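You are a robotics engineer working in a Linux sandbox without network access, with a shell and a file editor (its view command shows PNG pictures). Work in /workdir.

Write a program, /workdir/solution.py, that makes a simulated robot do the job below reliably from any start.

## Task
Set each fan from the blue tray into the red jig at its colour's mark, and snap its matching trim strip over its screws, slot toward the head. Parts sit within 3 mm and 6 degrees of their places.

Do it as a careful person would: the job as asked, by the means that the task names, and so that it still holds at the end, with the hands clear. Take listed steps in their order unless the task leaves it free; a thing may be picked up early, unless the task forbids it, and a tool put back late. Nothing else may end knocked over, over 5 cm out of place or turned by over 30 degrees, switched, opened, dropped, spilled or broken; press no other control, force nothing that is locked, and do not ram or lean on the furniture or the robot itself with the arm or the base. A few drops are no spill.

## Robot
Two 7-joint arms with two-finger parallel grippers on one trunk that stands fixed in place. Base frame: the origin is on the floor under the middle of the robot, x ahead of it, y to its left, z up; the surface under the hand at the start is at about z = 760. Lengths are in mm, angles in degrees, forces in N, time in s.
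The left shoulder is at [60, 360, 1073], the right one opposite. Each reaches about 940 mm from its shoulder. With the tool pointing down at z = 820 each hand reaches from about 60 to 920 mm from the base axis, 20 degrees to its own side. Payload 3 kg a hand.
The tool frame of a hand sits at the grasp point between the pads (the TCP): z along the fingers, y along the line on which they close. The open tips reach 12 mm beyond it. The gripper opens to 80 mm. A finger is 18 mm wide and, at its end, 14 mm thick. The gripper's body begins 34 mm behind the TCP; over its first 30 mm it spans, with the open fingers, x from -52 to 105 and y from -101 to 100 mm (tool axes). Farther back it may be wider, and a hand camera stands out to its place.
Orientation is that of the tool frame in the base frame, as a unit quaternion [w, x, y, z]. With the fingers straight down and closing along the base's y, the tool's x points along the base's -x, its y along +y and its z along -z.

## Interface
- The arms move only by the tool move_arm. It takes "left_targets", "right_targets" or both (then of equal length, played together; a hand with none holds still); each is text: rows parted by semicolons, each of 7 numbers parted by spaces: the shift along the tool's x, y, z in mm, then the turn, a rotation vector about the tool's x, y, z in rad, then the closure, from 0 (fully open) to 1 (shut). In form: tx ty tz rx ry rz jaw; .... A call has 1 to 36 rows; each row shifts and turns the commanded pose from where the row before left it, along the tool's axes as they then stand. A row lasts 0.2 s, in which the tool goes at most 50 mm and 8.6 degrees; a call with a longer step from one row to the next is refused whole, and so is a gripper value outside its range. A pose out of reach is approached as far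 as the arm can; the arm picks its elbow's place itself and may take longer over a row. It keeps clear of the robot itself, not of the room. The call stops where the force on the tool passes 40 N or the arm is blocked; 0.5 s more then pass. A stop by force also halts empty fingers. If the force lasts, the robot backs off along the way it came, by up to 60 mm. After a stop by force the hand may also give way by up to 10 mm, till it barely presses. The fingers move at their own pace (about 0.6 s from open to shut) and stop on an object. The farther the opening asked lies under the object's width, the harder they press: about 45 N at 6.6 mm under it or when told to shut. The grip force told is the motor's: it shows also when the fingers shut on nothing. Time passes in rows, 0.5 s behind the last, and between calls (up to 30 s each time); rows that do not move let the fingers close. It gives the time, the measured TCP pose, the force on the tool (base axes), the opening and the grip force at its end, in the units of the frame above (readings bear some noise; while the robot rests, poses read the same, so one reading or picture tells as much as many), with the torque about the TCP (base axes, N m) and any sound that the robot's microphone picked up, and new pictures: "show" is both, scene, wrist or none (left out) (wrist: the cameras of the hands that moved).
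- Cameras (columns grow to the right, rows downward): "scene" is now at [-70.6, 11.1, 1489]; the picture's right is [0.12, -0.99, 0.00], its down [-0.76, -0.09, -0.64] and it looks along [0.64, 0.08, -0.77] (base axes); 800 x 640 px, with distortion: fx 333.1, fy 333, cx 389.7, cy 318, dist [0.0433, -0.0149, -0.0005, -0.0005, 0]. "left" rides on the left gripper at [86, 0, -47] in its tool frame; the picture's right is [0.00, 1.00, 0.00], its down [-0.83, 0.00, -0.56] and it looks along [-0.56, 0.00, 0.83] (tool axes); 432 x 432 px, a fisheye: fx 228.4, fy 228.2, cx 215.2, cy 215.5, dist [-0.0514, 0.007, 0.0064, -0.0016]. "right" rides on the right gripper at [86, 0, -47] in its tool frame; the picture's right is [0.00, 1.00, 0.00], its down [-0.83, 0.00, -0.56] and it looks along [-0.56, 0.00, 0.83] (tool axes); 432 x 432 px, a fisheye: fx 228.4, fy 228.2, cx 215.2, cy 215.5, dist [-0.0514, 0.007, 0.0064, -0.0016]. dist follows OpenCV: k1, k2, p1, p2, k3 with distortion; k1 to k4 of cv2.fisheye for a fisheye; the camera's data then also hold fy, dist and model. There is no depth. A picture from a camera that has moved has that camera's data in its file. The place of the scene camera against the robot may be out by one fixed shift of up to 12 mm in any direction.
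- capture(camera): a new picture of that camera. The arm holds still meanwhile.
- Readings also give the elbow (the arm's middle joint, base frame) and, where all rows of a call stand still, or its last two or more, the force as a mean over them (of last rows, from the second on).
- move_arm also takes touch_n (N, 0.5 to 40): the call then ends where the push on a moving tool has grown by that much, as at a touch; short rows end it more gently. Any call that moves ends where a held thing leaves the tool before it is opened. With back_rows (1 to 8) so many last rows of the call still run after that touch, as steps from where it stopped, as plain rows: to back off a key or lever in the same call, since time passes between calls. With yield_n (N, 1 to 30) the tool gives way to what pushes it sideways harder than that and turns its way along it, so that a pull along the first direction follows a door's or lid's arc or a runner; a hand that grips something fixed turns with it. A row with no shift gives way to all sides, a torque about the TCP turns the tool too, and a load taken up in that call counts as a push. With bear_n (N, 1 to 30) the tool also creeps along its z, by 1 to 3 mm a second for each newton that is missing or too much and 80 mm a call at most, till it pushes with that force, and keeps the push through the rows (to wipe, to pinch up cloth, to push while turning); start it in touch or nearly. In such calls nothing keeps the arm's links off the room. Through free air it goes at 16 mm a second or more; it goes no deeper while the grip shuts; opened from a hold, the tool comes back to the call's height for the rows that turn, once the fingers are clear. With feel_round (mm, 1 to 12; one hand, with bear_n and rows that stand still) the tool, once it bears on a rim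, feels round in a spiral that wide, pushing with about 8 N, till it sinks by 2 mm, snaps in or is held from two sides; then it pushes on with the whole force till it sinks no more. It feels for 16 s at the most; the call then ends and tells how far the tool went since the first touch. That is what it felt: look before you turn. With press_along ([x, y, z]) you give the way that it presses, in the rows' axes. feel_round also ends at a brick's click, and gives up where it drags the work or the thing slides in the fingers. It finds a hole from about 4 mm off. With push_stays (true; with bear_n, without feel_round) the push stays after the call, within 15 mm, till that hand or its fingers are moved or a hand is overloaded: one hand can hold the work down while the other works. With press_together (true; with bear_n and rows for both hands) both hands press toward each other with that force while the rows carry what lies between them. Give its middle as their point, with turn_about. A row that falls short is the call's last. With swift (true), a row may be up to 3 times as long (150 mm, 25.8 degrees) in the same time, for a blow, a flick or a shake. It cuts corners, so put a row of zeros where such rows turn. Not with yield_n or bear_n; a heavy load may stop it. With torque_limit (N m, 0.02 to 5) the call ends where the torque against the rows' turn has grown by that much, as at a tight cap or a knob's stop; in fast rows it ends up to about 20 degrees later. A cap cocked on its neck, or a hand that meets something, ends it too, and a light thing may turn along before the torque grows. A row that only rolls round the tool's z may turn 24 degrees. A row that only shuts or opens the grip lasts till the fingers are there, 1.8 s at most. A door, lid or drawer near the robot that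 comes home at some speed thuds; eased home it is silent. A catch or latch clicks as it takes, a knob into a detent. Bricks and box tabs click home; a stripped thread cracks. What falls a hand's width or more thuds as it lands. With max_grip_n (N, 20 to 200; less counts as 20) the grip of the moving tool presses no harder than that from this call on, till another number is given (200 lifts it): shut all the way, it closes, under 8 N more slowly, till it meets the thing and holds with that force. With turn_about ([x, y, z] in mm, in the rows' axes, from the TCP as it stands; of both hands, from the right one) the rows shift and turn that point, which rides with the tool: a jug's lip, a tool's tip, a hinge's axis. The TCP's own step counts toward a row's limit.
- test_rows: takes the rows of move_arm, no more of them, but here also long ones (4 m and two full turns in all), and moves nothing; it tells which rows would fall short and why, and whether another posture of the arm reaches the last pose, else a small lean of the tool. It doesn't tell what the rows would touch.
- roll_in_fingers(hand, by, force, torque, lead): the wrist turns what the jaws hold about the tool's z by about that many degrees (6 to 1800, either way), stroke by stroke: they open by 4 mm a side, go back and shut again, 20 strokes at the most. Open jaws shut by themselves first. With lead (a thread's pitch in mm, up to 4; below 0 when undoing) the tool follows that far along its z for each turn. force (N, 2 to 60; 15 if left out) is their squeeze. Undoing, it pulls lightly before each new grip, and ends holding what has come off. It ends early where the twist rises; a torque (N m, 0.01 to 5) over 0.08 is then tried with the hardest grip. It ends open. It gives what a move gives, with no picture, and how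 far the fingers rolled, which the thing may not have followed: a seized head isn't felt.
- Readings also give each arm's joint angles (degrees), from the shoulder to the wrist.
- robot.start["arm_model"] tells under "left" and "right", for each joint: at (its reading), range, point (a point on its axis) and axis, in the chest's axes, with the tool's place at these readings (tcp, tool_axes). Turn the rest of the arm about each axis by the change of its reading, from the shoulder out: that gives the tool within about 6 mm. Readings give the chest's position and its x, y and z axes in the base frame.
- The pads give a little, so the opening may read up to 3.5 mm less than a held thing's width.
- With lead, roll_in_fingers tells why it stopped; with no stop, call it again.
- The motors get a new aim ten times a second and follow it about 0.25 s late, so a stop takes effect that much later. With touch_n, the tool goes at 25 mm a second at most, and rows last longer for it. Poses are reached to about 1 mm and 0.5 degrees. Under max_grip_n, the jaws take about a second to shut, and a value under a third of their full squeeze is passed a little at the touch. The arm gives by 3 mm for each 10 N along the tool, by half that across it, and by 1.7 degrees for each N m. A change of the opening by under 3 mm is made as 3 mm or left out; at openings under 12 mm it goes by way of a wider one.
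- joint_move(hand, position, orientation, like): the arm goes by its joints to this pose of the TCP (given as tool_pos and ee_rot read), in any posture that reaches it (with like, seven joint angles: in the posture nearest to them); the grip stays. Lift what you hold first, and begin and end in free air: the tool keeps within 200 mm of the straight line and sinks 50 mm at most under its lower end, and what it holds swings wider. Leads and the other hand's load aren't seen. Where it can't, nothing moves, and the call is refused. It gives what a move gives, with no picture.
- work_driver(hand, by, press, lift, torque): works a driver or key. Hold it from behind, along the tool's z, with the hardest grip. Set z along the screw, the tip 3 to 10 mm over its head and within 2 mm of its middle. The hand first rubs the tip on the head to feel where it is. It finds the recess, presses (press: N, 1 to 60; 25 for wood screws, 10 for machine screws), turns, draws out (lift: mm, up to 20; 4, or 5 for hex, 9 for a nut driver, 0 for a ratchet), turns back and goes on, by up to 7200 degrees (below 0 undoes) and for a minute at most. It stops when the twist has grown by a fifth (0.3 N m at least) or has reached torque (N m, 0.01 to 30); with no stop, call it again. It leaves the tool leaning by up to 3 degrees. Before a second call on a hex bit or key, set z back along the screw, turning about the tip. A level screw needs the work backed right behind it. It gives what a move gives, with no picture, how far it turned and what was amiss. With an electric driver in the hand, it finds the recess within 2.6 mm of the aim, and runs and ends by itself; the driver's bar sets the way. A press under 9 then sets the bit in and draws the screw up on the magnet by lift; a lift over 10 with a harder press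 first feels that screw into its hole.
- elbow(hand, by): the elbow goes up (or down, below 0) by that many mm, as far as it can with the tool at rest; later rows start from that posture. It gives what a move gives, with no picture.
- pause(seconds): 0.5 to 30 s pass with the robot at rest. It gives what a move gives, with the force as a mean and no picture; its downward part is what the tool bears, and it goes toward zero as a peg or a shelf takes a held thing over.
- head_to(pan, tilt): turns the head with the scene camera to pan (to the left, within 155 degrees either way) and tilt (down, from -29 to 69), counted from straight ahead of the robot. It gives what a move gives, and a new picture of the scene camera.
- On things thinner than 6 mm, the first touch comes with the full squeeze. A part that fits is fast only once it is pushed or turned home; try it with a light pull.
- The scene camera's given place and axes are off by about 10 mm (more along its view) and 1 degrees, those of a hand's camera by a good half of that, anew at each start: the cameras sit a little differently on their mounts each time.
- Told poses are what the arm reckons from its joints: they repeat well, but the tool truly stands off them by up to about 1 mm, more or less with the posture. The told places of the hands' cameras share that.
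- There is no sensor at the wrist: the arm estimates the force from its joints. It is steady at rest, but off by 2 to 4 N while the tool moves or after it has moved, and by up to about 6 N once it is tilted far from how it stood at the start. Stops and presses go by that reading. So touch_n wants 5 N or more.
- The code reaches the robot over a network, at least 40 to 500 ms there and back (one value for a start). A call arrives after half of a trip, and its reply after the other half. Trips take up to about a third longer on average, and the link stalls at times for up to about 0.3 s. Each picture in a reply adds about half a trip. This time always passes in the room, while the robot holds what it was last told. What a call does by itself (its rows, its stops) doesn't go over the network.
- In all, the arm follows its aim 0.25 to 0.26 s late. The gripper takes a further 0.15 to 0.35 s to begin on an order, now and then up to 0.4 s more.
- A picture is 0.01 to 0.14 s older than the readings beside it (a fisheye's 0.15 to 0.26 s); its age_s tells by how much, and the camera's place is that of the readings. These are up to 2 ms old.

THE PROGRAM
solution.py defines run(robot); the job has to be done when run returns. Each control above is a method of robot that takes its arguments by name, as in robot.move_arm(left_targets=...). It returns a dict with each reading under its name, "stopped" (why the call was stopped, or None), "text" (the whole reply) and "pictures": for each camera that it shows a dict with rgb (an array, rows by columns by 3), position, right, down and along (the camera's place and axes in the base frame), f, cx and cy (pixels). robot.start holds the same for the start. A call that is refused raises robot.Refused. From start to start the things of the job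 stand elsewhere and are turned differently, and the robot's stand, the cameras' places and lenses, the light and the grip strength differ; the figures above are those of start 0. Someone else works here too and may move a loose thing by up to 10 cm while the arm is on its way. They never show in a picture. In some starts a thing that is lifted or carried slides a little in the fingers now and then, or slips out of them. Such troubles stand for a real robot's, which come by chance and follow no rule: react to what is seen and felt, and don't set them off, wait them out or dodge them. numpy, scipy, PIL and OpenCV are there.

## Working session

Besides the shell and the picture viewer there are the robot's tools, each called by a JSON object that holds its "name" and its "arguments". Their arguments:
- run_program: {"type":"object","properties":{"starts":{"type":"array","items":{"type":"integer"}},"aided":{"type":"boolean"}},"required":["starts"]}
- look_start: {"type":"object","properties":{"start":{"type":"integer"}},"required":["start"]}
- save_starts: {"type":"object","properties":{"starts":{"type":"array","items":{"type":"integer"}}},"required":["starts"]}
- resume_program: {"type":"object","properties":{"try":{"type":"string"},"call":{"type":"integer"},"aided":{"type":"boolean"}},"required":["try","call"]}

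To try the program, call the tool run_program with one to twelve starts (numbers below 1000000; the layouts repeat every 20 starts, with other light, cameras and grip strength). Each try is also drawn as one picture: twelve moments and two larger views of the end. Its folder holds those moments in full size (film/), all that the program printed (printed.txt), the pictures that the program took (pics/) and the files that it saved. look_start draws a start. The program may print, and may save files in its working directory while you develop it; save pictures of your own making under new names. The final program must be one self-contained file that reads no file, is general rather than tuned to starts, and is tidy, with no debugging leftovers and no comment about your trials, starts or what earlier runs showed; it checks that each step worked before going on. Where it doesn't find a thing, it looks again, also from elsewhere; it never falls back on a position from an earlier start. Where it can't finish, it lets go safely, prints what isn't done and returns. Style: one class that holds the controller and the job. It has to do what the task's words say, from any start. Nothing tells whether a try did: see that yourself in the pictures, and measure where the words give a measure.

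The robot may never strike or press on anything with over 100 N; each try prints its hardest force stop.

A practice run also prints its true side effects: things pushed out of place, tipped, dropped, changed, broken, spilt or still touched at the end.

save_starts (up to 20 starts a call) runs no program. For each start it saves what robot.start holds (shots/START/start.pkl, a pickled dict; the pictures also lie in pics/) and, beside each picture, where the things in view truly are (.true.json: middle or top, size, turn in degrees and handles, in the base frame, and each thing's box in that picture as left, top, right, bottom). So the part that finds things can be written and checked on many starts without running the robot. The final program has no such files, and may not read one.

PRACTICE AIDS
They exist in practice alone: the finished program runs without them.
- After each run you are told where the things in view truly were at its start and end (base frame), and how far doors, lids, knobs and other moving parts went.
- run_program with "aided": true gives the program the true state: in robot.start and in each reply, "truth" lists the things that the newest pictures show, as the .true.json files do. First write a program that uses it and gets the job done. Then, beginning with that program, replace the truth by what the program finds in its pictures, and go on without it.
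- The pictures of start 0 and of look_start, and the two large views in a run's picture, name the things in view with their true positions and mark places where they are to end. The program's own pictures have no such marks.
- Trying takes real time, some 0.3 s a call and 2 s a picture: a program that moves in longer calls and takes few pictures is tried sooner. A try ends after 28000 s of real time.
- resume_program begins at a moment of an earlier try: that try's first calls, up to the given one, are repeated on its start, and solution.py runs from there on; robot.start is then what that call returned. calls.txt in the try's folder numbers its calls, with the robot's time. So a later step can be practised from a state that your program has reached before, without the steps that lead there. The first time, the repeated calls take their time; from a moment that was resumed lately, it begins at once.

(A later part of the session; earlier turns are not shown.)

```bash
cd /workdir/dev; sed -n 331,640p job.py
```

```text
        fans = [SET_FAN + np.multiply((0, 0, 1, 1, 0), self.nest[colour]) for colour in self.set_fans]
        x0, x1, y0, y1, top = np.vstack([FIXTURES, *fans]).T
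        x, y, z = np.moveaxis([apply(inv(self.jig[hand]) @ pose, points) for pose in poses], 2, 0)[..., None]
        return np.min(z - top, (1, 2), where=(x0 < x) & (x < x1) & (y0 < y) & (y < y1), initial=99)

    def grips(self, part, lying, opening, height):
        """Pairs of a merit and a pose for gripping a part, the best first; `lying` is its middle, with z upward."""
        slant = levelled(inv(frame(*lying[:3, 3])) @ lying, 25, 25 * (part is FAN))
        tips = slant @ way_round(part.hand, slant) @ frame(z=height / 2 - part.bite)
        choices = [(along, lean) for along in part.holds for lean in part.leans]
        poses = [leaning(frame(*apply(lying, (along, 0, 0))) @ tips, lean) for along, lean in choices]
        rooms = self.headroom(part.hand, poses, underside(opening))
        merits = np.minimum(rooms, 0) - np.abs(choices) @ (0.02, 0.05)
        return [(merits[k], raised(poses[k], max(-rooms[k], 0))) for k in np.argsort(-merits)]

    def grab(self, part, lying, width, height):
        """Grips a part where the fingers have room, and tells whether it did."""
        hand, opening = part.hand, width + part.opening - part.section[0]
        self.closure[hand] = 1 - opening / 80
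        tried = []
        for merit, grip in self.grips(part, lying, opening, height):
            if merit < -part.slack or any(near(grip, other, 12, 90) for other in tried):
                continue
            tried.append(grip)
            self.go(hand, grip @ frame(z=-60))
            self.lower(hand, grip)
            if near(self.tool(hand), grip, 1 + part.bite / 2, 5):
                self.fingers(hand, 0)
                self.taken_at[hand] = self.tool(hand)
                if self.reading[f"{hand}_gripper_width"] > width - 6:
                    return True
                self.fingers(hand, opening)
            self.follow(hand, grip @ frame(z=-60))
        return False

    def plan_nudge(self, lying):
        """The first and the last pose of the shut fingers on a free way that takes a strip to a better grip."""
        hand, lying, plans = STRIP.hand, levelled(lying, 30), []
        for _ in range(150):
            shift = self.rng.uniform((8, -12, 0, -30), (30, 12, 0, 30)) * self.rng.choice((-1, 1))
            way = [levelled(lying) @ frame(*share * shift) @ inv(levelled(lying)) for share in np.linspace(0, 1, 5)]
            spot = levelled(lying @ frame(self.rng.uniform(-20, 20), 0, 1.2)) @ frame(yaw=self.rng.choice((0, 90)))
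            spot, lean = spot @ way_round(hand, spot), self.rng.choice(STRIP.leans)
            tools, strips = [leaning(step @ spot, lean) for step in way], [step @ lying for step in way]
            rooms = self.headroom(hand, tools, underside(0)), self.headroom(hand, strips, prism(81, 10, 3, 3))
            blocked, depth, merit = min(np.min(rooms), 0), (inv(self.jig[hand]) @ strips[-1])[0, 3], -99
            if blocked > -2 and depth > -85:
                merit = self.grips(STRIP, strips[-1], STRIP.opening, STRIP.section[1])[0][0]
                merit = merit if merit > -3 else -8 - depth / 20
            plans.append((merit + blocked - np.abs(shift) @ (0.01, 0.05, 0, 0.02), tools[0], tools[-1]))
        return max(plans, key=lambda plan: plan[0])[1:]

    def nudge(self, lying):
        """Draws a strip along under the shut fingertips, which presses it level, to where it is easier to grip."""
        hand = STRIP.hand
        first, last = self.plan_nudge(lying)
        self.closure[hand] = 1.0
        self.go(hand, raised(first, 50))
        self.lower(hand, raised(first, -12), 7)
        self.move(hand, raised(last, (self.tool(hand) - first)[2, 3]), step=1.5, bear_n=8, touch_n=20)
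        self.lift(hand, 50)

    def clear_away(self, part, colour, pose):
        """Puts a part on a clear place; a fan that lies on its side is tipped so far that it settles upright."""
        hand = part.hand
        quarters = round(angles(pose)[2] / 90) if part is FAN else 2 * int(pose[2, 2] < -0.5)
        lying = pose @ part.middle @ frame(roll=-90 * quarters)
        askew = part is STRIP and abs(lying[2, 1]) > np.sin(np.radians(part.tilt[1]))
        if askew or not self.grab(part, lying, *np.roll(part.section, quarters)):
            if part is FAN:
                raise RuntimeError("there is no room for the fingers beside it")
            return self.nudge(lying)
        held = inv(self.tool(hand)) @ levelled(lying, 45, 25 * (part is FAN))
        self.misses = 0
        self.move(hand, raised(self.tool(hand), 40), step=4, touch_n=20)
        if abs(quarters) == 2:
            self.turn_over(part, colour, held)
            raise RuntimeError("it lay upside down and had to be turned over")
        turns = 90 * (quarters or -SIDE[hand]), 15 * abs(quarters), -58 * quarters
        goal = self.jig[hand] @ frame(*part.clear, 0, *turns) @ inv(held)
        try:
            self.go(hand, raised(goal, 120))
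            self.lower(hand, raised(goal, 72 if quarters else -15))
        finally:
            self.last_seen[part.name, colour] = self.tool(hand) @ held @ inv(part.middle)
        self.fingers(hand, 80 if quarters else part.opening)
        self.follow(hand, self.tool(hand) @ frame(z=-70))

    def turn_over(self, part, colour, held):
        """Passes an upside-down part to the other hand, which takes it from behind and lays it where it belongs."""
        giver, taker = part.hand, OTHER[part.hand]
        width, height = part.section
        self.go(giver, self.jig[giver] @ frame(z=200, roll=-90 * SIDE[giver]) @ DOWN)
        along = next(x for x in part.holds if abs(x - inv(held)[0, 3]) > 24)
        stance = self.stance(taker, colour) @ frame(yaw=180 * (held[0, 0] > 0))
        hold = frame(along, 0, height / 2 + TIP - part.bite - 3) @ stance
        grip = self.jig[taker] @ inv(self.jig[giver]) @ self.tool(giver) @ held @ frame(roll=180) @ hold
        rest = self.home(taker, colour) @ part.seat
        self.taken_at[taker] = rest @ part.middle @ hold
        self.closure[taker] = 1 - (width + 20) / 80
        try:
            self.go(taker, grip @ frame(z=-70))
            self.lower(taker, grip)
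            self.fingers(taker, 0)
            if not self.holds(taker, part):
                raise RuntimeError("the other hand did not get hold of it")
            self.fingers(giver, width + 20)
            self.last_seen[part.name, colour] = rest
            self.follow(giver, self.tool(giver) @ frame(z=-200), within=100)
            self.park(giver)
        finally:
            self.let_go(taker)
            self.park(taker)

    def pick(self, part, colour):
        """Finds a part and takes it, first laying it out afresh where it lies awkwardly. Gives what `take` gives."""
        pose = None if (part.name, colour) in self.last_seen else self.survey(part, colour)
        for _ in range(4):
            if pose is None:
                pose = self.find(part, colour)
            room = self.headroom(part.hand, [self.grip_on(part, colour, pose)], underside(part.opening))[0]
            if lies_level(part, pose) and room > -2 and self.misses < 2:
                self.misses += 1
                pose = self.approach(part, colour, pose)
                if lies_level(part, pose):
                    return self.take(part, colour, pose)
            self.clear_away(part, colour, pose)
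            pose = None
        raise RuntimeError("it does not come to lie upright")

    def crosswise(self, hand, held, y, z):
        """The pose of a held part in the lane that runs along the row of nests."""
        return self.jig[hand] @ frame(LANE, y, z, -90 * SIDE[hand] + 180 * (held[0, 0] > 0))

    def clear_to(self):
        """How far to the left a part may be carried along the lane before it comes near a fan."""
        return min((self.nest[colour] for colour in self.set_fans), default=NESTS[-1] + 76) - 66

    def carry(self, part, colour, held, goal):
        """Carries a held part to a pose, end first and no higher than the fans ask for, so that it cannot fall far."""
        hand = part.hand
        here = self.tool(hand) @ held
        (_, y0, z0), (_, y1, z1) = apply(inv(self.jig[hand]), [here[:3, 3], goal[:3, 3]])
        clear_to = self.clear_to()
        first, last = max(part.carry[int(y0 > clear_to)], z0 + 22), max(part.carry[int(y1 > clear_to)], z1)
        step_at = np.clip(clear_to, *sorted((y0, y1)))
        corners = (y0, first), (step_at, first), (step_at, last), (y1, last)
        lane = [self.crosswise(hand, held, y, z) for y, z in corners]
        across = lane if abs(y1 - y0) > 30 else [raised(goal, max(first, last) - z1)]
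        stations = [raised(here, first - z0), *across, raised(goal, last - z1), goal]
        try:
            self.follow(hand, *(station @ inv(held) for station in stations), step=25)
        finally:
            self.last_seen[part.name, colour] = self.tool(hand) @ held

    def after_slide(self, part, colour, held, shown):
        """The held part's pose in the tool's frame, corrected if the camera shows that it has slid."""
        now = self.in_hand(part, colour, shown)
        before, after = (apply(inv(self.mount[part.hand]) @ pose, part.outline[0]) for pose in (shown, now))
        swing = norm(np.cross(before, after), axis=1) / (norm(before, axis=1) * norm(after, axis=1))
        return held @ inv(shown) @ now if np.degrees(swing.max()) > 0.6 else held

    def let_go(self, hand):
        """Puts what a hand holds down, if it can where that was taken, and draws the hand up."""
        self.unwind(hand)
        taken_at = self.taken_at.pop(hand, None)
        if taken_at is not None and self.closure[hand] == 1 and self.reading[f"{hand}_gripper_width"] > 2:
            try:
                self.go(hand, raised(taken_at, 30))
                below = raised(taken_at, -3)
            except RuntimeError:
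                below = raised(self.tool(hand), JIG.level + TIP - self.tool(hand)[2, 3])
            self.lower(hand, below, 7)
            self.fingers(hand, self.reading[f"{hand}_gripper_width"] + 10)
        self.move(hand, raised(self.tool(hand), max(JIG.level + 130 - self.tool(hand)[2, 3], 10)), step=20)

    # The job

    def set_fan(self, colour):
        """Sets a fan into its nest and sees that it lies there."""
        hand, home = FAN.hand, self.home(FAN.hand, colour)
        held, shown = self.pick(FAN, colour)
        self.carry(FAN, colour, held, raised(home, FAN.hover))
        for along in (0, 1.5, -1.5):
            goal = home @ frame(x=along) @ inv(self.after_slide(FAN, colour, held, shown))
            self.follow(hand, raised(goal, FAN.hover))
            self.move(hand, raised(goal, -3), step=2.5, touch_n=10)
            if self.tool(hand)[2, 3] < goal[2, 3] + 2.5:
                break
            self.follow(hand, raised(goal, FAN.hover))
        else:
            raise RuntimeError("it does not go into its nest")
        self.fingers(hand, FAN.opening)
        self.last_seen[FAN.name, colour] = home
        self.lift(hand, 45)
        self.fan_in_nest(hand, colour)
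        self.set_fans.add(colour)

    def fan_in_nest(self, hand, colour):
        """The measured pose of a fan that lies home in its nest."""
        home = self.home(hand, colour)
        pose, share = measure(self.views_of(hand, colour, home), FAN, colour, home, (2, 2, 2, 0.3, 2, 1))
        if share < 0.6 or not near(pose, home, 2.5, 2):
            raise RuntimeError("the fan does not lie home in its nest")
        return home @ frame(*(inv(home) @ pose)[:2, 3], 0, angles(inv(home) @ pose)[0])

    def strip_in_seat(self, colour, seat):
        """Whether a strip lies in its seat, the right way up and round."""
        views = self.views_of(STRIP.hand, colour, seat)
        pose, share = measure(views, STRIP, colour, raised(seat, 1), (3, 2, 2, 0.5, 2, 3))
        self.last_seen[STRIP.name, colour] = pose
        off = numbers(inv(seat) @ headed(views[0], STRIP, colour, pose))
        return share > 0.45 and norm(off[:2]) < 2.5 and abs(off[3]) < 3 and not dark_middle(views[1], raised(seat, 1))

    def press(self, colour, seat):
        """Presses a strip with the shut fingertips; tells whether it snapped."""
        hand = STRIP.hand
        self.fingers(hand, 0)
        for along, force in ((-10, 28), (8, 30), (-28, 30)):
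            spot = seat @ frame(along, 0, TIP) @ self.stance(hand, colour)
            self.go(hand, raised(spot, 10))
            self.move(hand, raised(spot, -force / 2), step=1.5, touch_n=force)
            self.lift(hand, 30)
            if "snap" in self.heard:
                return True
        return False

    def lay_strip(self, colour, seat):
        """Lays a strip into its fan's seat."""
        hand = STRIP.hand
        held, shown = self.pick(STRIP, colour)
        self.carry(STRIP, colour, held, self.crosswise(hand, held, self.clear_to() - 2, STRIP.carry[0]))
        held = self.after_slide(STRIP, colour, held, shown)
        self.carry(STRIP, colour, held, raised(seat, STRIP.hover))
        self.lower(hand, raised(seat, 2) @ inv(held), 8)
        self.fingers(hand, 20)
        self.lift(hand, 20)
        if not self.strip_in_seat(colour, seat):
            raise RuntimeError("it has not dropped into its seat")

    def fit_strip(self, colour):
        """Lays a strip into its seat, unless it lies there, and presses it home."""
        self.closure[STRIP.hand] = 1 - STRIP.opening / 80
        if colour not in self.seats:
            self.set_fans.remove(colour)
            self.seats[colour] = self.fan_in_nest(STRIP.hand, colour) @ STRIP.seat
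            self.set_fans.add(colour)
        seat, seen = self.seats[colour], self.last_seen.get((STRIP.name, colour))
        stuck, self.stuck = self.stuck, False
        if stuck or seen is None or not near(seen, seat, 30, 30) or not self.strip_in_seat(colour, seat):
            self.lay_strip(colour, seat)
        self.stuck = not self.press(colour, seat)
        if self.stuck:
            raise RuntimeError("it does not snap")
        self.snapped.add(colour)

    def attempt(self, hand, what, step, argument):
        """Does a step with one hand, the other out of its way, and tells whether it worked."""
        try:
            self.park(OTHER[hand])
            self.unwind(hand)
            step(argument)
            return True
        except (RuntimeError, self.robot.Refused) as trouble:
            print(f"The {what}: {trouble}.")
            self.let_go(hand)
            return False

    def assemble(self, colour):
        """Sets one fan and fits its strip, trying again where a step fails."""
        self.misses, self.heard, self.stuck = 0, "", False
        for _ in range(10):
            if colour not in self.snapped:
                part, step = (STRIP, self.fit_strip) if colour in self.set_fans else (FAN, self.set_fan)
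                self.attempt(part.hand, f"{colour} {part.name}", step, colour)

    def work(self):
        self.find_jig()
        for hand in ("right", "left"):
            if not any(self.attempt(hand, f"{hand} camera", self.calibrate, hand) for _ in range(3)):
                raise RuntimeError(f"the {hand} camera cannot be calibrated")
        for colour in 2 * sorted(self.nest, key=self.nest.get, reverse=True):
            self.assemble(colour)
        self.park(FAN.hand)
        for colour in sorted(self.snapped, key=self.nest.get):
            if not self.strip_in_seat(colour, self.seats[colour]):
                self.snapped.remove(colour)

    def run(self):
        try:
            self.work()
        except (RuntimeError, self.robot.Refused) as trouble:
            print(f"Stopped: {trouble}.")
        for hand in self.jig:
            with suppress(RuntimeError, self.robot.Refused):
                self.let_go(hand)
                self.park(hand)
        for colour in COLOURS:
            if colour not in self.snapped:
                lack = "has no strip snapped on" if colour in self.set_fans else "is not in the jig"
                print(f"Not done: the {colour} fan {lack}.")


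def run(robot):
    FanJob(robot).run()
```

```bash
cd /workdir/dev; cat debug.py; cat drops.py; cat dg.py; ls ../; ls -d ../*/028* 2>/dev/null
```

```text
# ---- debug layer
import pickle as _pk, sys as _sys, time as _time, traceback as _tb
np.set_printoptions(precision=2, suppress=True, linewidth=220)
_LOG = open('log.txt', 'w'); _REC = []; _JOB = [None]
def _six(p): return 'None' if p is None else str(np.r_[p[:3, 3], angles(p)])
def _log(*a): print(*a, file=_LOG, flush=True)
def _rel(p, hand):
    j = _JOB[0].jig.get(hand)
    return p if j is None or p is None else inv(j) @ p
def _who(): return '<'.join(f.name for f in _tb.extract_stack()[-3::-1][:4] if not f.name.startswith('_') and f.name not in ('run', 'work', 'move', 'go', 'look', 'follow', 'lower', 'attempt', 'send', '<module>', '<listcomp>'))
_measure, _detect = measure, detect
def measure(views, part, colour, guess, spread, *a):
    pose, share = _measure(views, part, colour, guess, spread, *a)
    who = _who()
    if not who.startswith(('detect', 'in_hand', 'identify')):
        _log('  measure', who, part.name[-5:], colour, [v.n for v in views], 'pose', _six(_rel(pose, views[0].hand)), 'vs guess', _six(inv(guess) @ pose), round(share, 2))
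    return pose, share
def detect(view, part, colour, *a, **k):
    pose = _detect(view, part, colour, *a, **k)
    if not _who().startswith('identify'): _log('  detect', _who(), part.name[-5:], colour, view.n, _six(_rel(pose, view.hand)))
    return pose
_locate = locate
def locate(views, part, colour, centre, radius, heights):
    pose, share = _locate(views, part, colour, centre, radius, heights)
    _log('  locate', part.name[-5:], colour, [v.n for v in views], 'round', apply(inv(_JOB[0].jig[part.hand]), centre).round(), radius, _six(_rel(pose, part.hand)), round(share, 2))
    return pose, share
_identify = identify
def identify(views, part, colour, centre, radius, heights):
    pose, sure = _identify(views, part, colour, centre, radius, heights)
    _log('  identify', part.name[-5:], colour, [v.n for v in views], 'round', apply(inv(_JOB[0].jig[part.hand]), centre).round(), radius, _six(_rel(pose, part.hand)) if sure else 'None ' + _six(_rel(pose, part.hand)))
    return pose, sure
_print = print
def print(*a, **k):
    if 'file' in k: return _print(*a, **k)
    _print('SAY', *a, file=_LOG, flush=True)
    if not str(a[0]).startswith('The '): _print(*a)
_Base = FanJob
class FanJob(_Base):
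    def __init__(s, robot):
        _JOB[0] = s; _Base.__init__(s, robot); s.calls = 0; s.goal = None
    def move(s, hand, *poses, **k):
        s.goal = poses[-1]
        return _Base.move(s, hand, *poses, **k)
    def send(s, hand, rows, **o):
        r = _Base.send(s, hand, rows, **o); l = s.reading; s.calls += 1
        err = '' if s.goal is None else 'err ' + str(np.r_[(s.tool(hand) - s.goal)[:3, 3], angles(s.tool(hand) @ inv(s.goal))].round(1))
        s.goal = None
        extra = [x for x in l['text'].split('\n') if x.split(':')[0] not in s.robot.start and 'mean force' not in x and 'stops so far' not in x and not x.startswith('stopped') and 'joints allow' not in x]
        _log(f"#{s.calls} t={l['time_s']} {hand[0]} {_who()} {_rel(s.tool(hand), hand)[:3, 3].round(1)} F={l[hand + '_contact_force']} w={l[hand + '_gripper_width']} {err} {(l['stopped'] or '')[:70]} {extra or ''} q={[round(x) for x in l[hand + '_joint angles']]}")
        return r
    def look(s, hand, *a, **k):
        got = {}
        capture = s.robot.capture
        class R:
            def __getattr__(_, n): return getattr(robot, n)
            def capture(_, **kw):
                got.update(capture(**kw)); return got
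        robot = s.robot; s.robot = R()
        try: v = _Base.look(s, hand, *a, **k)
        finally: s.robot = robot
        s.calls += 1; v.n = len(_REC); v.hand = hand
        _REC.append(dict(t=s.reading['time_s'], pic=got['pictures'][hand], truth=got.get('truth'), hand=hand, tool=v.tool, pose=v.pose.copy(), who=_who(), balance=s.balance[hand], jig=s.jig[hand].copy()))
        _log(f'#{s.calls} picture', v.n, _who())
        return v
    def unwind(s, hand):
        q = s.reading[hand + '_joint angles']; _Base.unwind(s, hand)
        if s.reading[hand + '_joint angles'] != q: _log('SAY The unwind', hand, [round(x) for x in q], [round(x) for x in s.reading[hand + '_joint angles']], s.reading['stopped'])
    def in_hand(s, part, colour, guess):
        r = _Base.in_hand(s, part, colour, guess)
        _log('  held', _who(), part.name[-5:], colour, 'vs guess', _six(inv(guess) @ r))
        return r
    def fit_camera(s, hand, views, *a):
        r = _Base.fit_camera(s, hand, views, *a)
        _log('  camera', hand, len(views), s.mount[hand][:3, 3], 'jig', _six(s.jig[hand]), round(r, 2))
        return r
    def run(s):
        try: _Base.run(s)
        finally: _pk.dump(_REC, open('log.pkl', 'wb'))

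# ---- practice layer: lets parts go on the way, to exercise the recovery
_Logged = FanJob
class FanJob(_Logged):
    def __init__(s, robot):
        _Logged.__init__(s, robot)
        s.rng = np.random.default_rng(int(abs(robot.start['pictures']['left']['position'][0] * 1000 + robot.start['pictures']['scene']['f'] * 977)) + DROP_SEED)
        s.dropped = {}; s.armed = None
    def carry(s, part, colour, held, goal):
        key = part.name, colour
        if key not in s.dropped: s.dropped[key] = (int(s.rng.integers(2)) if part is STRIP else 0) if s.rng.random() < DROP[part.name] else -1
        if s.dropped[key] == 0: s.armed = key
        s.dropped[key] -= 1
        try: return _Logged.carry(s, part, colour, held, goal)
        finally: s.armed = None
    def send(s, hand, rows, **o):
        if not s.armed: return _Logged.send(s, hand, rows, **o)
        what, s.armed = s.armed, None
        moving = [k for k, r in enumerate(rows) if k > 1 and (norm(r[:3]) > 4 or norm(r[3:]) > 0.02)] or [len(rows) - 1]
        weight = np.array([1 if norm(rows[k][:3]) < 8 else 3 for k in moving], float)
        k = int(s.rng.choice(moving, p=weight / weight.sum())); rows = rows[:k + 2]
        if len(rows) > 30:
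            _Logged.send(s, hand, rows[:-8], **o); k -= len(rows) - 8; rows = rows[-8:]
        text = "; ".join(" ".join(f"{x:.5f}" for x in (*row, 1.0 if i < k - 1 else 0.3)) for i, row in enumerate(rows))
        s.reading = s.robot.move_arm(**{f"{hand}_targets": text})
        _log('DROP', what, 'at', np.r_[_rel(s.tool(hand), hand)[:3, 3], angles(s.tool(hand) @ DOWN)[0]].round(0), 'next picture', len(_REC))
        s.fingers(hand, 0)
        return 'practice drop'
import sys,glob,re
for d in sorted(glob.glob(f'../runs/{sys.argv[1]}')):
    print('==',d[8:]);out=[]
    for l in open(d+'/log.txt'):
        l=l.rstrip()
        num=lambda s:' '.join(str(round(float(x))) for x in s.strip('[] ').replace(',',' ').split())
        if l.startswith('DROP'): out.append(re.sub(r'\s+',' ',re.sub(r"[('),]|trim |next picture","",l)))
        elif l.startswith('SAY'): out.append('  '+l[4:].replace('trim ','').replace('The ','')[:70])
        elif l.startswith('  identify') and (' 50 ' in l[-60:] or 'None' in l):
            m=re.match(r'  identify +(\w+) (\w+) \[(\d+).*\] (\d+) (.*)',l);out.append(f"    id {m[3]} "+('None' if m[5]=='None None' else 'hint '+num(m[5][5:]) if m[5].startswith('None') else num(m[5])))
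        else:
            m=re.match(r'#\d+ t=\S+ \w (\S*) (\[.*?\]) F=(\[.*?\]) w=(\S+) (err \[.*?\])? ?(.*) q=',l)
            if m and re.match('nudge|grab|fingers<grab|fingers<take|take|turn_over|fingers<turn',m[1]) and len(sys.argv)>2:
                if m[1].startswith('fingers') : out.append(f"      {m[1].split('<')[1]} w={m[4]}")
                elif m[6].strip() or m[1].startswith('nudge<'): out.append(f"      {m[1].split('<')[0]} {num(m[2])} F {num(m[3])} {'stop' if m[6].strip() else ''}")
    print('\n'.join(out))
dev
pics
runs
shots
solution.py
start0
view
../runs/028_start80
../runs/028_start81
../runs/028_start82
../runs/028_start83
../runs/028_start84
../runs/028_start85
../runs/028_start93
../runs/028_start98
```

```bash
cd /workdir/dev; python dg.py '028_start98' | head -90; grep -n "SAY\|DROP" ../runs/028_start98/log.txt | head -50
```

```text
== 028_start98
DROP fan pink at [-16. 121. 65. -90.] 14
  pink fan: practice drop.
    id 14 None
    id 20 -61 315 44 -1 1 1
DROP strip pink at [-15. 47. 45. 90.] 35
  pink strip: practice drop.
    id 38 -15 17 17 91 -6 -1
    id 44 110 -274 0 90 0 2
DROP fan blue at [-16. 194. 100. -90.] 57
  blue fan: practice drop.
    id 60 1 257 52 -99 27 -171
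  blue fan: the other hand did not get hold of it.
    id 66 -10 237 96 -101 26 7
    id 72 -4 727 33 -90 -4 -3
  unwind left [50, -20, -41, 140, -15, 57, 19] [0, -16, 8, 141, 2, 55, 6
DROP fan yellow at [-16. -31. 65. -90.] 94
  yellow fan: practice drop.
    id 97 -9 -24 49 -93 -7 -20
  yellow fan: there is no room for the fingers beside it.
    id 103 -9 -24 49 -93 -7 -20
  yellow fan: there is no room for the fingers beside it.
    id 109 -9 -24 49 -93 -7 -18
  yellow fan: there is no room for the fingers beside it.
    id 115 -9 -24 49 -93 -6 -19
  yellow fan: there is no room for the fingers beside it.
    id 121 -9 -24 49 -93 -7 -17
  yellow fan: there is no room for the fingers beside it.
    id 127 -9 -24 49 -93 -7 -20
  yellow fan: there is no room for the fingers beside it.
    id 133 -9 -24 49 -93 -7 -20
  yellow fan: there is no room for the fingers beside it.
    id 139 -9 -24 50 -93 -7 -18
  yellow fan: there is no room for the fingers beside it.
    id 145 -9 -24 49 -93 -7 -19
  yellow fan: there is no room for the fingers beside it.
DROP fan purple at [-14. -30. 103. -90.] 152
  purple fan: practice drop.
    id 155 55 -19 50 -45 4 -88
    id 161 -1 756 32 -101 -4 -3
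  purple fan: the left arm does not reach there.
  unwind left [7, 78, 74, 81, -75, 76, 85] [-1, -16, 8, 141, 3, 55, 6] N
    id 167 None
    id 170 None
    id 173 None
    id 179 -4 757 34 -102 -4 -2
  purple fan: the left arm does not reach there.
    id 185 None
    id 188 None
    id 191 None
    id 197 -3 756 33 -102 -4 -2
  purple fan: the left arm does not reach there.
    id 203 None
    id 206 None
    id 209 None
    id 215 -3 757 33 -102 -4 -1
  purple fan: the left arm does not reach there.
  unwind left [4, 17, -39, 129, 19, 42, -150] [0, -16, 8, 140, 2, 55, 6]
    id 221 None
    id 224 None
    id 227 None
    id 233 0 756 34 -103 -4 -2
  purple fan: the left arm does not reach there.
    id 239 None
    id 242 None
    id 245 None
    id 251 0 757 34 -103 -4 -2
  purple fan: stopped in row 20 (left hand): the force on the tool passe
    id 257 None
    id 260 None
    id 263 None
    id 269 -3 759 33 -104 -4 -2
  purple fan: the left arm does not reach there.
    id 275 None
    id 278 None
    id 281 None
    id 287 -4 758 34 -104 -4 -1
  purple fan: stopped in row 13 (left hand): the force on the tool passe
    id 293 None
    id 296 None
    id 299 None
    id 305 -4 757 33 -104 -4 -1
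  purple fan: the left arm does not reach there.
    id 314 -30 -84 47 -91 0 -1
  yellow strip: its place could not be measured.
    id 331 -10 -228 5 -6 0 45
    id 337 -29 -223 5 -9 0 -9
    id 343 110 -275 -1 90 0 -13
DROP strip yellow at [ -16. -274. 44. 90.] 349
  yellow strip: practice drop.
53:DROP ('fan', 'pink') at [-16. 121.  65. -90.] next picture 14
55:SAY The pink fan: practice drop.
127:DROP ('trim strip', 'pink') at [-15.  47.  45.  90.] next picture 35
129:SAY The pink trim strip: practice drop.
213:DROP ('fan', 'blue') at [-16. 194. 100. -90.] next picture 57
215:SAY The blue fan: practice drop.
243:SAY The blue fan: the other hand did not get hold of it.
349:SAY The unwind left [50, -20, -41, 140, -15, 57, 19] [0, -16, 8, 141, 2, 55, 6] None
365:DROP ('fan', 'yellow') at [-16. -31.  65. -90.] next picture 94
367:SAY The yellow fan: practice drop.
388:SAY The yellow fan: there is no room for the fingers beside it.
406:SAY The yellow fan: there is no room for the fingers beside it.
424:SAY The yellow fan: there is no room for the fingers beside it.
442:SAY The yellow fan: there is no room for the fingers beside it.
460:SAY The yellow fan: there is no room for the fingers beside it.
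478:SAY The yellow fan: there is no room for the fingers beside it.
496:SAY The yellow fan: there is no room for the fingers beside it.
514:SAY The yellow fan: there is no room for the fingers beside it.
532:SAY The yellow fan: there is no room for the fingers beside it.
549:DROP ('fan', 'purple') at [-14. -30. 103. -90.] next picture 152
551:SAY The purple fan: practice drop.
606:SAY The purple fan: the left arm does not reach there.
608:SAY The unwind left [7, 78, 74, 81, -75, 76, 85] [-1, -16, 8, 141, 3, 55, 6] None
666:SAY The purple fan: the left arm does not reach there.
725:SAY The purple fan: the left arm does not reach there.
784:SAY The purple fan: the left arm does not reach there.
791:SAY The unwind left [4, 17, -39, 129, 19, 42, -150] [0, -16, 8, 140, 2, 55, 6] None
845:SAY The purple fan: the left arm does not reach there.
903:SAY The purple fan: stopped in row 20 (left hand): the force on the tool passed its limit at 40 N (the readings are from after the stop).
961:SAY The purple fan: the left arm does not reach there.
1019:SAY The purple fan: stopped in row 13 (left hand): the force on the tool passed its limit at 40 N (the readings are from after the stop).
1077:SAY The purple fan: the left arm does not reach there.
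1138:SAY The yellow trim strip: its place could not be measured.
1214:DROP ('trim strip', 'yellow') at [ -16. -274.   44.   90.] next picture 349
1216:SAY The yellow trim strip: practice drop.
1369:DROP ('trim strip', 'purple') at [ -15. -297.   45.   83.] next picture 394
1371:SAY The purple trim strip: practice drop.
```

```bash
cd /workdir/dev; sed -n 549,668p ../runs/028_start98/log.txt | cut -c1-260
```

```text
DROP ('fan', 'purple') at [-14. -30. 103. -90.] next picture 152
#413 t=1047.5 l fingers [-13.3 -30.2 103. ] F=[1.4, -1.5, -0.2] w=0.0    q=[37, 33, 13, 104, -10, 44, -35]
SAY The purple fan: practice drop.
#414 t=1049.0 l let_go [-13.6 -30.9 128.8] F=[-0.1, -0.7, 0.6] w=0.0 err [-0.3 -0.7  0.1 -0.  -0.  -0. ]   q=[37, 30, 13, 104, -9, 47, -36]
#415 t=1052.4 l  [ -18.5 -139.2  190.2] F=[-0.3, -3.6, 1.8] w=0.0 err [-0.5 -0.   0.3 -0.1  0.3 -0.2]   q=[55, 40, 0, 77, 0, 64, 54]
#416 picture 152 look_down<find<pick<set_fan
#417 t=1056.0 l  [-17.9   1.4 190.7] F=[-0.1, -2.5, 1.9] w=0.0 err [-0.1  0.6  0.7  0.3  0.1  0.2]   q=[49, 20, -2, 108, 1, 52, 47]
#418 picture 153 look_down<find<pick<set_fan
#419 t=1059.5 l  [ 26.5 -69.1 190.1] F=[-0.6, -2.7, 0.1] w=0.0 err [-0.6  0.2  0.2 -0.2 -0.2  0. ]   q=[49, 34, -1, 86, 0, 60, 48]
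#420 picture 154 look_down<find<pick<set_fan
  locate fan purple [152, 153, 154] round [-13. -69.  25.] 150 [  52.37  -18.94   30.67  -48.25    2.77 -125.24] 0.76
  identify fan purple [152, 153, 154] round [-13. -69.  25.] 150 [  52.37  -18.94   30.67  -48.25    2.77 -125.24]
#421 t=1065.8 l  [  96.  -129.7  134. ] F=[1.1, -2.5, 0.4] w=0.0 err [ 0.6  0.3 -0.7 -0.1  0.   0.2]   q=[48, 64, -1, 43, 1, 74, 47]
#422 picture 155 look_down<find<pick<set_fan
#423 t=1069.5 l  [ 94.7  10.1 134.3] F=[1.0, -1.5, 2.2] w=0.0 err [-0.9  0.1 -0.5  0.3  0.5 -0.1]   q=[43, 37, -3, 90, 3, 53, 38]
#424 picture 156 look_down<find<pick<set_fan
#425 t=1072.9 l  [140.7 -59.8 135.1] F=[0.7, -0.1, 0.6] w=0.0 err [ 0.2  0.3  0.4  0.2 -0.1 -0. ]   q=[43, 56, -3, 57, 2, 67, 41]
#426 picture 157 look_down<find<pick<set_fan
  locate fan purple [155, 156, 157] round [ 70. -60.  25.] 50 [ 50.71 -17.86  33.79 -45.62   2.7  -90.22] 0.89
  identify fan purple [155, 156, 157] round [ 70. -60.  25.] 50 [ 54.68 -19.17  50.28 -45.02   4.05 -88.38]
#427 t=1080.2 l  [ 46.2 -38.3 113.1] F=[1.8, -1.9, 1.1] w=53.8 err [-0.2 -0.3 -0.3 -0.3 -0.1 -0.1]   q=[42, 41, 5, 86, -6, 57, 4]
#428 t=1084.2 l  [ 44.1 -32.9  53.9] F=[1.5, -1.5, 3.5] w=53.8 err [-0.5  0.9  0.3  0.3 -0.1 -0.2]   q=[42, 45, 5, 88, -6, 51, 5]
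#429 t=1086.4 l fingers<grab<clear_away [ 44.4 -33.8  54. ] F=[0.1, -1.7, 2.0] w=39.4    q=[42, 46, 4, 87, -6, 51, 5]
#430 t=1089.7 l clear_away [ 44.1 -33.7  93. ] F=[-0.1, -1.8, -1.1] w=39.4 err [-0.3  0.2 -1.   0.   0.2  0.2]   q=[42, 42, 5, 88, -6, 55, 4]
#431 t=1097.7 l  [ -7.6 727.5 124.6] F=[1.3, -3.0, -2.0] w=39.4 err [ 1.  -0.7  0.1  0.1  0.  -0.1]   q=[-127, 74, 72, 138, -157, 18, -34]
#432 t=1101.3 l  [ -8.5 728.5  76.1] F=[1.8, -3.1, -1.7] w=39.4 err [ 0.2  0.3 -0.4  0.1  0.  -0.1]   q=[-127, 82, 66, 136, -162, 19, -39]
#433 t=1103.5 l fingers<clear_away<pick [ -8.5 728.4  76.2] F=[2.4, -2.9, -0.5] w=79.6    q=[-127, 82, 66, 136, -162, 19, -39]
#434 t=1105.2 l  [-67.7 718.9 112. ] F=[2.2, -0.9, -1.6] w=79.6 err [ 0.2 -0.1  0.  -0.3  0.1  0.1]   q=[-140, 78, 68, 146, -156, 16, -46]
#435 t=1110.8 l  [-10.3 621.2 190.2] F=[1.2, -2.9, 0.2] w=79.6 err [-0.5  0.1 -0.2  0.2 -0.   0.2]   q=[-109, 75, 100, 136, -73, 86, 28]
#436 picture 158 look_down<find<pick<set_fan
#437 t=1114.5 l  [ -9.3 761.1 190.2] F=[1.0, -0.3, -0.3] w=79.6 err [ 0.3 -0.  -0.3  0.  -0.1 -0.3]   q=[-114, 76, 97, 124, -75, 88, 11]
#438 picture 159 look_down<find<pick<set_fan
#439 t=1117.9 l  [ 35.1 690.9 190.4] F=[0.9, 0.6, 0.2] w=79.6 err [-0.2 -0.1  0.   0.1  0.1  0. ]   q=[-104, 75, 96, 123, -74, 87, 19]
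#440 picture 160 look_down<find<pick<set_fan
  locate fan purple [158, 159, 160] round [ -5. 691.  25.] 150 [  -0.27  758.36   34.59 -101.14   -4.73   -3.75] 0.94
  identify fan purple [158, 159, 160] round [ -5. 691.  25.] 150 [  -1.98  755.85   33.69 -101.24   -5.53   -3.83]
#441 t=1124.5 l  [ 12.8 644.  135.4] F=[0.3, -0.9, -0.9] w=79.6 err [-0.7  0.6  0.   0.1  0.1  0. ]   q=[-106, 77, 91, 132, -79, 82, 26]
#442 picture 161 look_down<find<pick<set_fan
#443 t=1128.1 l  [ 14.6 783.3 135.5] F=[1.4, -2.6, 0.7] w=79.6 err [ 0.8  0.   0.   0.1  0.1 -0.1]   q=[-109, 78, 89, 119, -80, 84, 9]
#444 picture 162 look_down<find<pick<set_fan
#445 t=1131.5 l  [ 59.1 712.8 135.4] F=[-1.3, -1.6, 0.6] w=79.6 err [ 0.5 -0.5  0.   0.2 -0.3  0.1]   q=[-100, 77, 89, 118, -80, 83, 18]
#446 picture 163 look_down<find<pick<set_fan
  locate fan purple [161, 162, 163] round [-12. 713.  26.] 50 [  -0.72  758.12   33.45 -100.65   -3.68   -2.3 ] 0.96
  identify fan purple [161, 162, 163] round [-12. 713.  26.] 50 [  -1.42  756.23   32.4  -100.58   -3.77   -2.68]
#447 t=1140.4 l  [ -8.2 718.7  91.9] F=[1.7, -1.8, 1.9] w=38.2 err [ 0.2 -0.1  0.  -0.2 -0.2 -0. ]   q=[-111, 80, 86, 130, -85, 81, -83]
#448 picture 164 approach<pick<set_fan
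  detect approach<pick<set_fan fan purple 164 [  -1.31  756.28   32.67 -100.55   -2.8    -0.13]
#449 t=1143.8 l  [ -2.5 753.1  97.6] F=[0.9, -0.5, 1.0] w=38.2 err [-0.6  0.3 -0.7  0.2  0.4 -0.1]   q=[-111, 80, 86, 124, -81, 82, -89]
#450 t=1147.2 l  [ -1.  753.   53.8] F=[1.8, -2.3, 0.2] w=38.2 err [ 1.   0.2  0.5  0.2 -0.1 -0.1]   q=[-110, 83, 81, 123, -86, 79, -88]
#451 picture 165 approach<pick<set_fan
  measure approach<pick<set_fan fan purple [164, 165] pose [  -1.45  756.1    32.01 -100.43   -3.23    0.07] vs guess [ 0.17 -0.1  -0.66  0.12 -0.42  0.19] 1.0
#452 t=1151.9 l  [ -1.7 752.6  21.1] F=[0.6, -1.7, 2.3] w=38.2 err [ 0.4 -0.  -0.6  0.1 -0.1  0.4]   q=[-108, 81, 76, 122, -86, 73, -88]
#453 t=1154.1 l fingers<take<pick [ -1.8 752.7  21.2] F=[0.6, -1.7, 2.3] w=23.9    q=[-108, 81, 76, 122, -86, 73, -89]
#454 picture 166 in_hand<in_hand<take<pick
  held take<pick<set_fan fan purple vs guess [-0.02  0.26  0.05 -0.14  0.09  0.02]
#455 t=1170.2 l  [ -20.  -114.8   73.2] F=[3.6, -2.3, 14.3] w=23.9 err [ 3.4 -0.7  8.8 -0.1 -0.1 -0.4]   q=[7, 77, 73, 81, -74, 75, 84]
#456 t=1171.4 l  [ -20.4 -114.8   73.1] F=[7.0, -1.2, 29.7] w=23.9 err [ 3.  -0.7  8.7  0.6 -0.1 -0.2]   q=[7, 78, 74, 81, -75, 76, 85]
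SAY The purple fan: the left arm does not reach there.
#457 t=1173.2 l unwind [ -25.3 -113.8  182.6] F=[0.4, -2.8, 0.4] w=23.9 err [ -5.1   1.  -16.1  -0.1   0.6   0.3]   q=[6, 70, 81, 80, -68, 85, 84]
SAY The unwind left [7, 78, 74, 81, -75, 76, 85] [-1, -16, 8, 141, 3, 55, 6] None
#458 t=1181.4 l  [ -1.3 753.4  51.7] F=[1.2, -0.6, -0.6] w=23.8 err [0.5 0.8 0.5 0.1 0.1 0.3]   q=[-18, 24, -14, 129, 16, 30, -146]
#459 t=1184.4 l  [ -1.6 753.1  20.7] F=[0.4, -2.3, 1.4] w=23.8 err [ 0.2  0.4  2.5  0.  -0.  -0.4] stopped in row 10 (left hand): the force on the tool changed by as muc  q=[-21, 28, -12, 128, 18, 28, -148]
#460 t=1186.6 l fingers<let_go [ -1.6 753.1  20.7] F=[0.4, -1.8, 0.5] w=33.8    q=[-21, 28, -12, 128, 18, 28, -148]
#461 t=1188.8 l let_go [ -1.1 753.1 129.4] F=[0.4, -2.3, 0.6] w=33.8 err [ 0.3  0.1  0.2  0.  -0.1  0.1]   q=[-18, 14, -16, 130, 10, 40, -142]
#462 t=1195.4 l  [  13.8 -184.3  191.7] F=[0.2, -2.8, -0.9] w=33.8 err [-0.1  0.2  1.9 -0.3  0.1 -0. ]   q=[50, 57, 11, 46, -9, 77, 57]
#463 picture 167 look_down<find<pick<set_fan
#464 t=1199.0 l  [ 13.9 -44.1 189.5] F=[0.2, -1.6, 0.8] w=33.8 err [-0.2  0.4 -0.4  0.3  0.   0. ]   q=[38, 30, 11, 94, -6, 57, 52]
#465 picture 168 look_down<find<pick<set_fan
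#466 t=1202.3 l  [  59.2 -115.   189.1] F=[0.7, -2.2, 0.1] w=33.8 err [ 0.2 -0.4 -0.7 -0.2  0.3 -0.2]   q=[42, 48, 10, 64, -8, 69, 52]
#467 picture 169 look_down<find<pick<set_fan
  locate fan purple [167, 168, 169] round [  19. -114.   25.] 150 [-129.42 -111.08    9.73  179.     -4.58    0.18] -0.15
  identify fan purple [167, 168, 169] round [  19. -114.   25.] 150 None None
#468 t=1209.2 l  [ -6.5 249.7 191.4] F=[1.4, -2.8, 1.8] w=33.8 err [-1.8 -0.1  1.2  0.2 -0.2 -0.1]   q=[21, -2, 5, 139, 0, 43, 26]
#469 picture 170 look_down<find<pick<set_fan
#470 t=1213.0 l  [ -4.8 389.7 190.7] F=[-0.2, -1.9, 1.9] w=33.8 err [-0.3 -0.1  0.4  0.1  0.2  0.2]   q=[13, -8, -4, 146, -1, 42, 10]
#471 picture 171 look_down<find<pick<set_fan
#472 t=1216.4 l  [ 40.6 320.2 190.3] F=[1.6, -2.6, 0.9] w=33.8 err [ 0.2  0.4  0.2 -0.3 -0.1 -0.1]   q=[16, 1, 0, 135, 0, 43, 16]
#473 picture 172 look_down<find<pick<set_fan
  locate fan purple [170, 171, 172] round [  0. 320.  25.] 150 [-516.9   101.11 -749.82   -0.09    0.11    0.04] 0.0
  identify fan purple [170, 171, 172] round [  0. 320.  25.] 150 None None
#474 t=1221.3 l  [ -4.5  70.1 188.8] F=[0.4, -1.9, 0.1] w=33.8 err [ 0.2  0.3 -1.3  0.1 -0.1  0.2]   q=[30, 15, 12, 118, -4, 48, 44]
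#475 picture 173 look_down<find<pick<set_fan
#476 t=1224.9 l  [ -4.6 210.1 190.3] F=[0.3, -2.8, 1.1] w=33.8 err [-0.1  0.3  0.1  0.1 -0.1  0.1]   q=[22, 2, 7, 135, 0, 44, 30]
#477 picture 174 look_down<find<pick<set_fan
#478 t=1228.3 l  [ 40.1 139.4 190.3] F=[0.7, -0.2, -0.3] w=33.8 err [-0.3 -0.4  0.3  0.   0.   0.2]   q=[25, 13, 9, 119, -3, 48, 36]
#479 picture 175 look_down<find<pick<set_fan
  locate fan purple [173, 174, 175] round [  0. 140.  25.] 150 [-516.9   101.11 -749.82   -0.09    0.11    0.04] 0.0
  identify fan purple [173, 174, 175] round [  0. 140.  25.] 150 None None
#480 t=1233.4 l  [ -3.2 430.  189.6] F=[0.6, -1.8, 0.8] w=33.8 err [ 1.5  0.2 -0.7 -0.2  0.2 -0.2]   q=[9, -8, -5, 147, -1, 42, 4]
#481 picture 176 look_down<find<pick<set_fan
#482 t=1237.2 l  [ -4.1 570.3 190.1] F=[0.2, -3.1, 1.2] w=33.8 err [ 0.4  0.5 -0.3  0.1  0.2  0.1]   q=[0, -7, -14, 144, -3, 42, -12]
#483 picture 177 look_down<find<pick<set_fan
#484 t=1240.5 l  [ 39.8 499.3 190.7] F=[0.0, -1.8, 1.3] w=33.8 err [-0.6 -0.5  0.4  0.1  0.2  0.2]   q=[5, -2, -9, 138, -1, 43, -4]
#485 picture 178 look_down<find<pick<set_fan
  locate fan purple [176, 177, 178] round [  0. 500.  25.] 150 [-17.51 668.27   5.37  66.28   4.56 139.02] 0.68
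  identify fan purple [176, 177, 178] round [  0. 500.  25.] 150 [-17.51 668.27   5.37  66.28   4.56 139.02]
#486 t=1246.2 l  [ 15.4 642.8 134.2] F=[-0.5, -2.5, -0.6] w=33.8 err [ 0.8  1.  -1.2 -0.1 -0.2  0.1]   q=[-5, 7, -17, 139, 4, 35, -24]
#487 picture 179 look_down<find<pick<set_fan
#488 t=1250.0 l  [ 15.5 782.2 135.4] F=[1.8, -1.8, -0.9] w=33.8 err [ 0.7  0.4 -0.1 -0.2 -0.2 -0.1]   q=[-11, 17, -24, 125, 11, 40, -43]
#489 picture 180 look_down<find<pick<set_fan
#490 t=1253.6 l  [ 59.6 711.8 135.3] F=[1.2, -1.0, -0.3] w=33.8 err [-0.1 -0.  -0.1  0.3  0.3 -0.1]   q=[-5, 17, -22, 124, 10, 40, -33]
#491 picture 181 look_down<find<pick<set_fan
  locate fan purple [179, 180, 181] round [-10. 712.  25.] 50 [  -3.46  759.04   35.38 -101.66   -3.48   -3.07] 0.95
  identify fan purple [179, 180, 181] round [-10. 712.  25.] 50 [  -4.39  757.02   34.2  -101.66   -4.15   -2.13]
#492 t=1261.5 l  [-12.2 720.6  93.5] F=[0.4, -1.3, 1.4] w=37.8 err [-0.2  0.8 -0.2 -0.2 -0.2  0.1]   q=[-21, 14, -10, 137, 5, 29, -137]
#493 picture 182 approach<pick<set_fan
  detect approach<pick<set_fan fan purple 182 [  -4.46  757.27   33.82 -101.53   -2.21    0.  ]
#494 t=1264.6 l  [ -5.  753.5  99.4] F=[1.0, -2.6, 2.6] w=37.8 err [ 0.  -0.4 -0.  -0.1  0.1 -0. ]   q=[-24, 16, -10, 131, 8, 35, -141]
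#495 t=1268.1 l  [ -4.6 754.3  54.5] F=[1.4, -1.9, 1.2] w=37.8 err [ 0.5  0.4  0.1 -0.1  0.1 -0. ]   q=[-25, 22, -8, 130, 10, 30, -143]
#496 picture 183 approach<pick<set_fan
  measure approach<pick<set_fan fan purple [182, 183] pose [  -4.31  757.45   33.21 -101.67   -3.36    0.05] vs guess [-0.24  0.11 -0.6  -0.14 -1.15  0.16] 1.0
#497 t=1272.5 l  [ -4.7 753.5  23.2] F=[1.3, -2.0, 1.7] w=37.8 err [ 0.3 -0.5  0.3  0.1 -0.   0.1]   q=[-25, 27, -8, 129, 13, 27, -146]
#498 t=1274.7 l fingers<take<pick [ -4.8 753.6  23.1] F=[1.0, -1.6, 1.9] w=23.9    q=[-25, 27, -8, 129, 13, 27, -146]
#499 picture 184 in_hand<in_hand<take<pick
  held take<pick<set_fan fan purple vs guess [0.09 0.3  0.07 0.14 0.28 0.11]
#500 t=1290.9 l  [ -18.4 -114.2   74.7] F=[4.4, -1.2, 18.4] w=23.9 err [ 4.5 -0.1  9.7  0.1 -0.3 -0.3]   q=[56, 45, -3, 86, 3, 49, 52]
#501 t=1292.1 l  [ -18.8 -114.4   74.7] F=[9.1, 1.2, 31.9] w=23.9 err [ 4.1 -0.3  9.7  0.2 -0.4 -0.4]   q=[56, 45, -3, 86, 3, 48, 52]
SAY The purple fan: the left arm does not reach there.
#502 t=1299.5 l  [ -9.1 756.3  42.8] F=[1.1, -1.0, -0.8] w=23.9 err [ -4.3   2.8 -10.3  -0.1   0.7   0.6]   q=[-12, 26, -21, 129, 21, 31, -152]
#503 t=1300.8 l  [ -5.3 753.9  53.9] F=[1.0, -0.5, -1.2] w=23.9 err [-0.5  0.4  0.8 -0.1  0.1  0.1]   q=[-10, 24, -23, 129, 22, 32, -152]
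```

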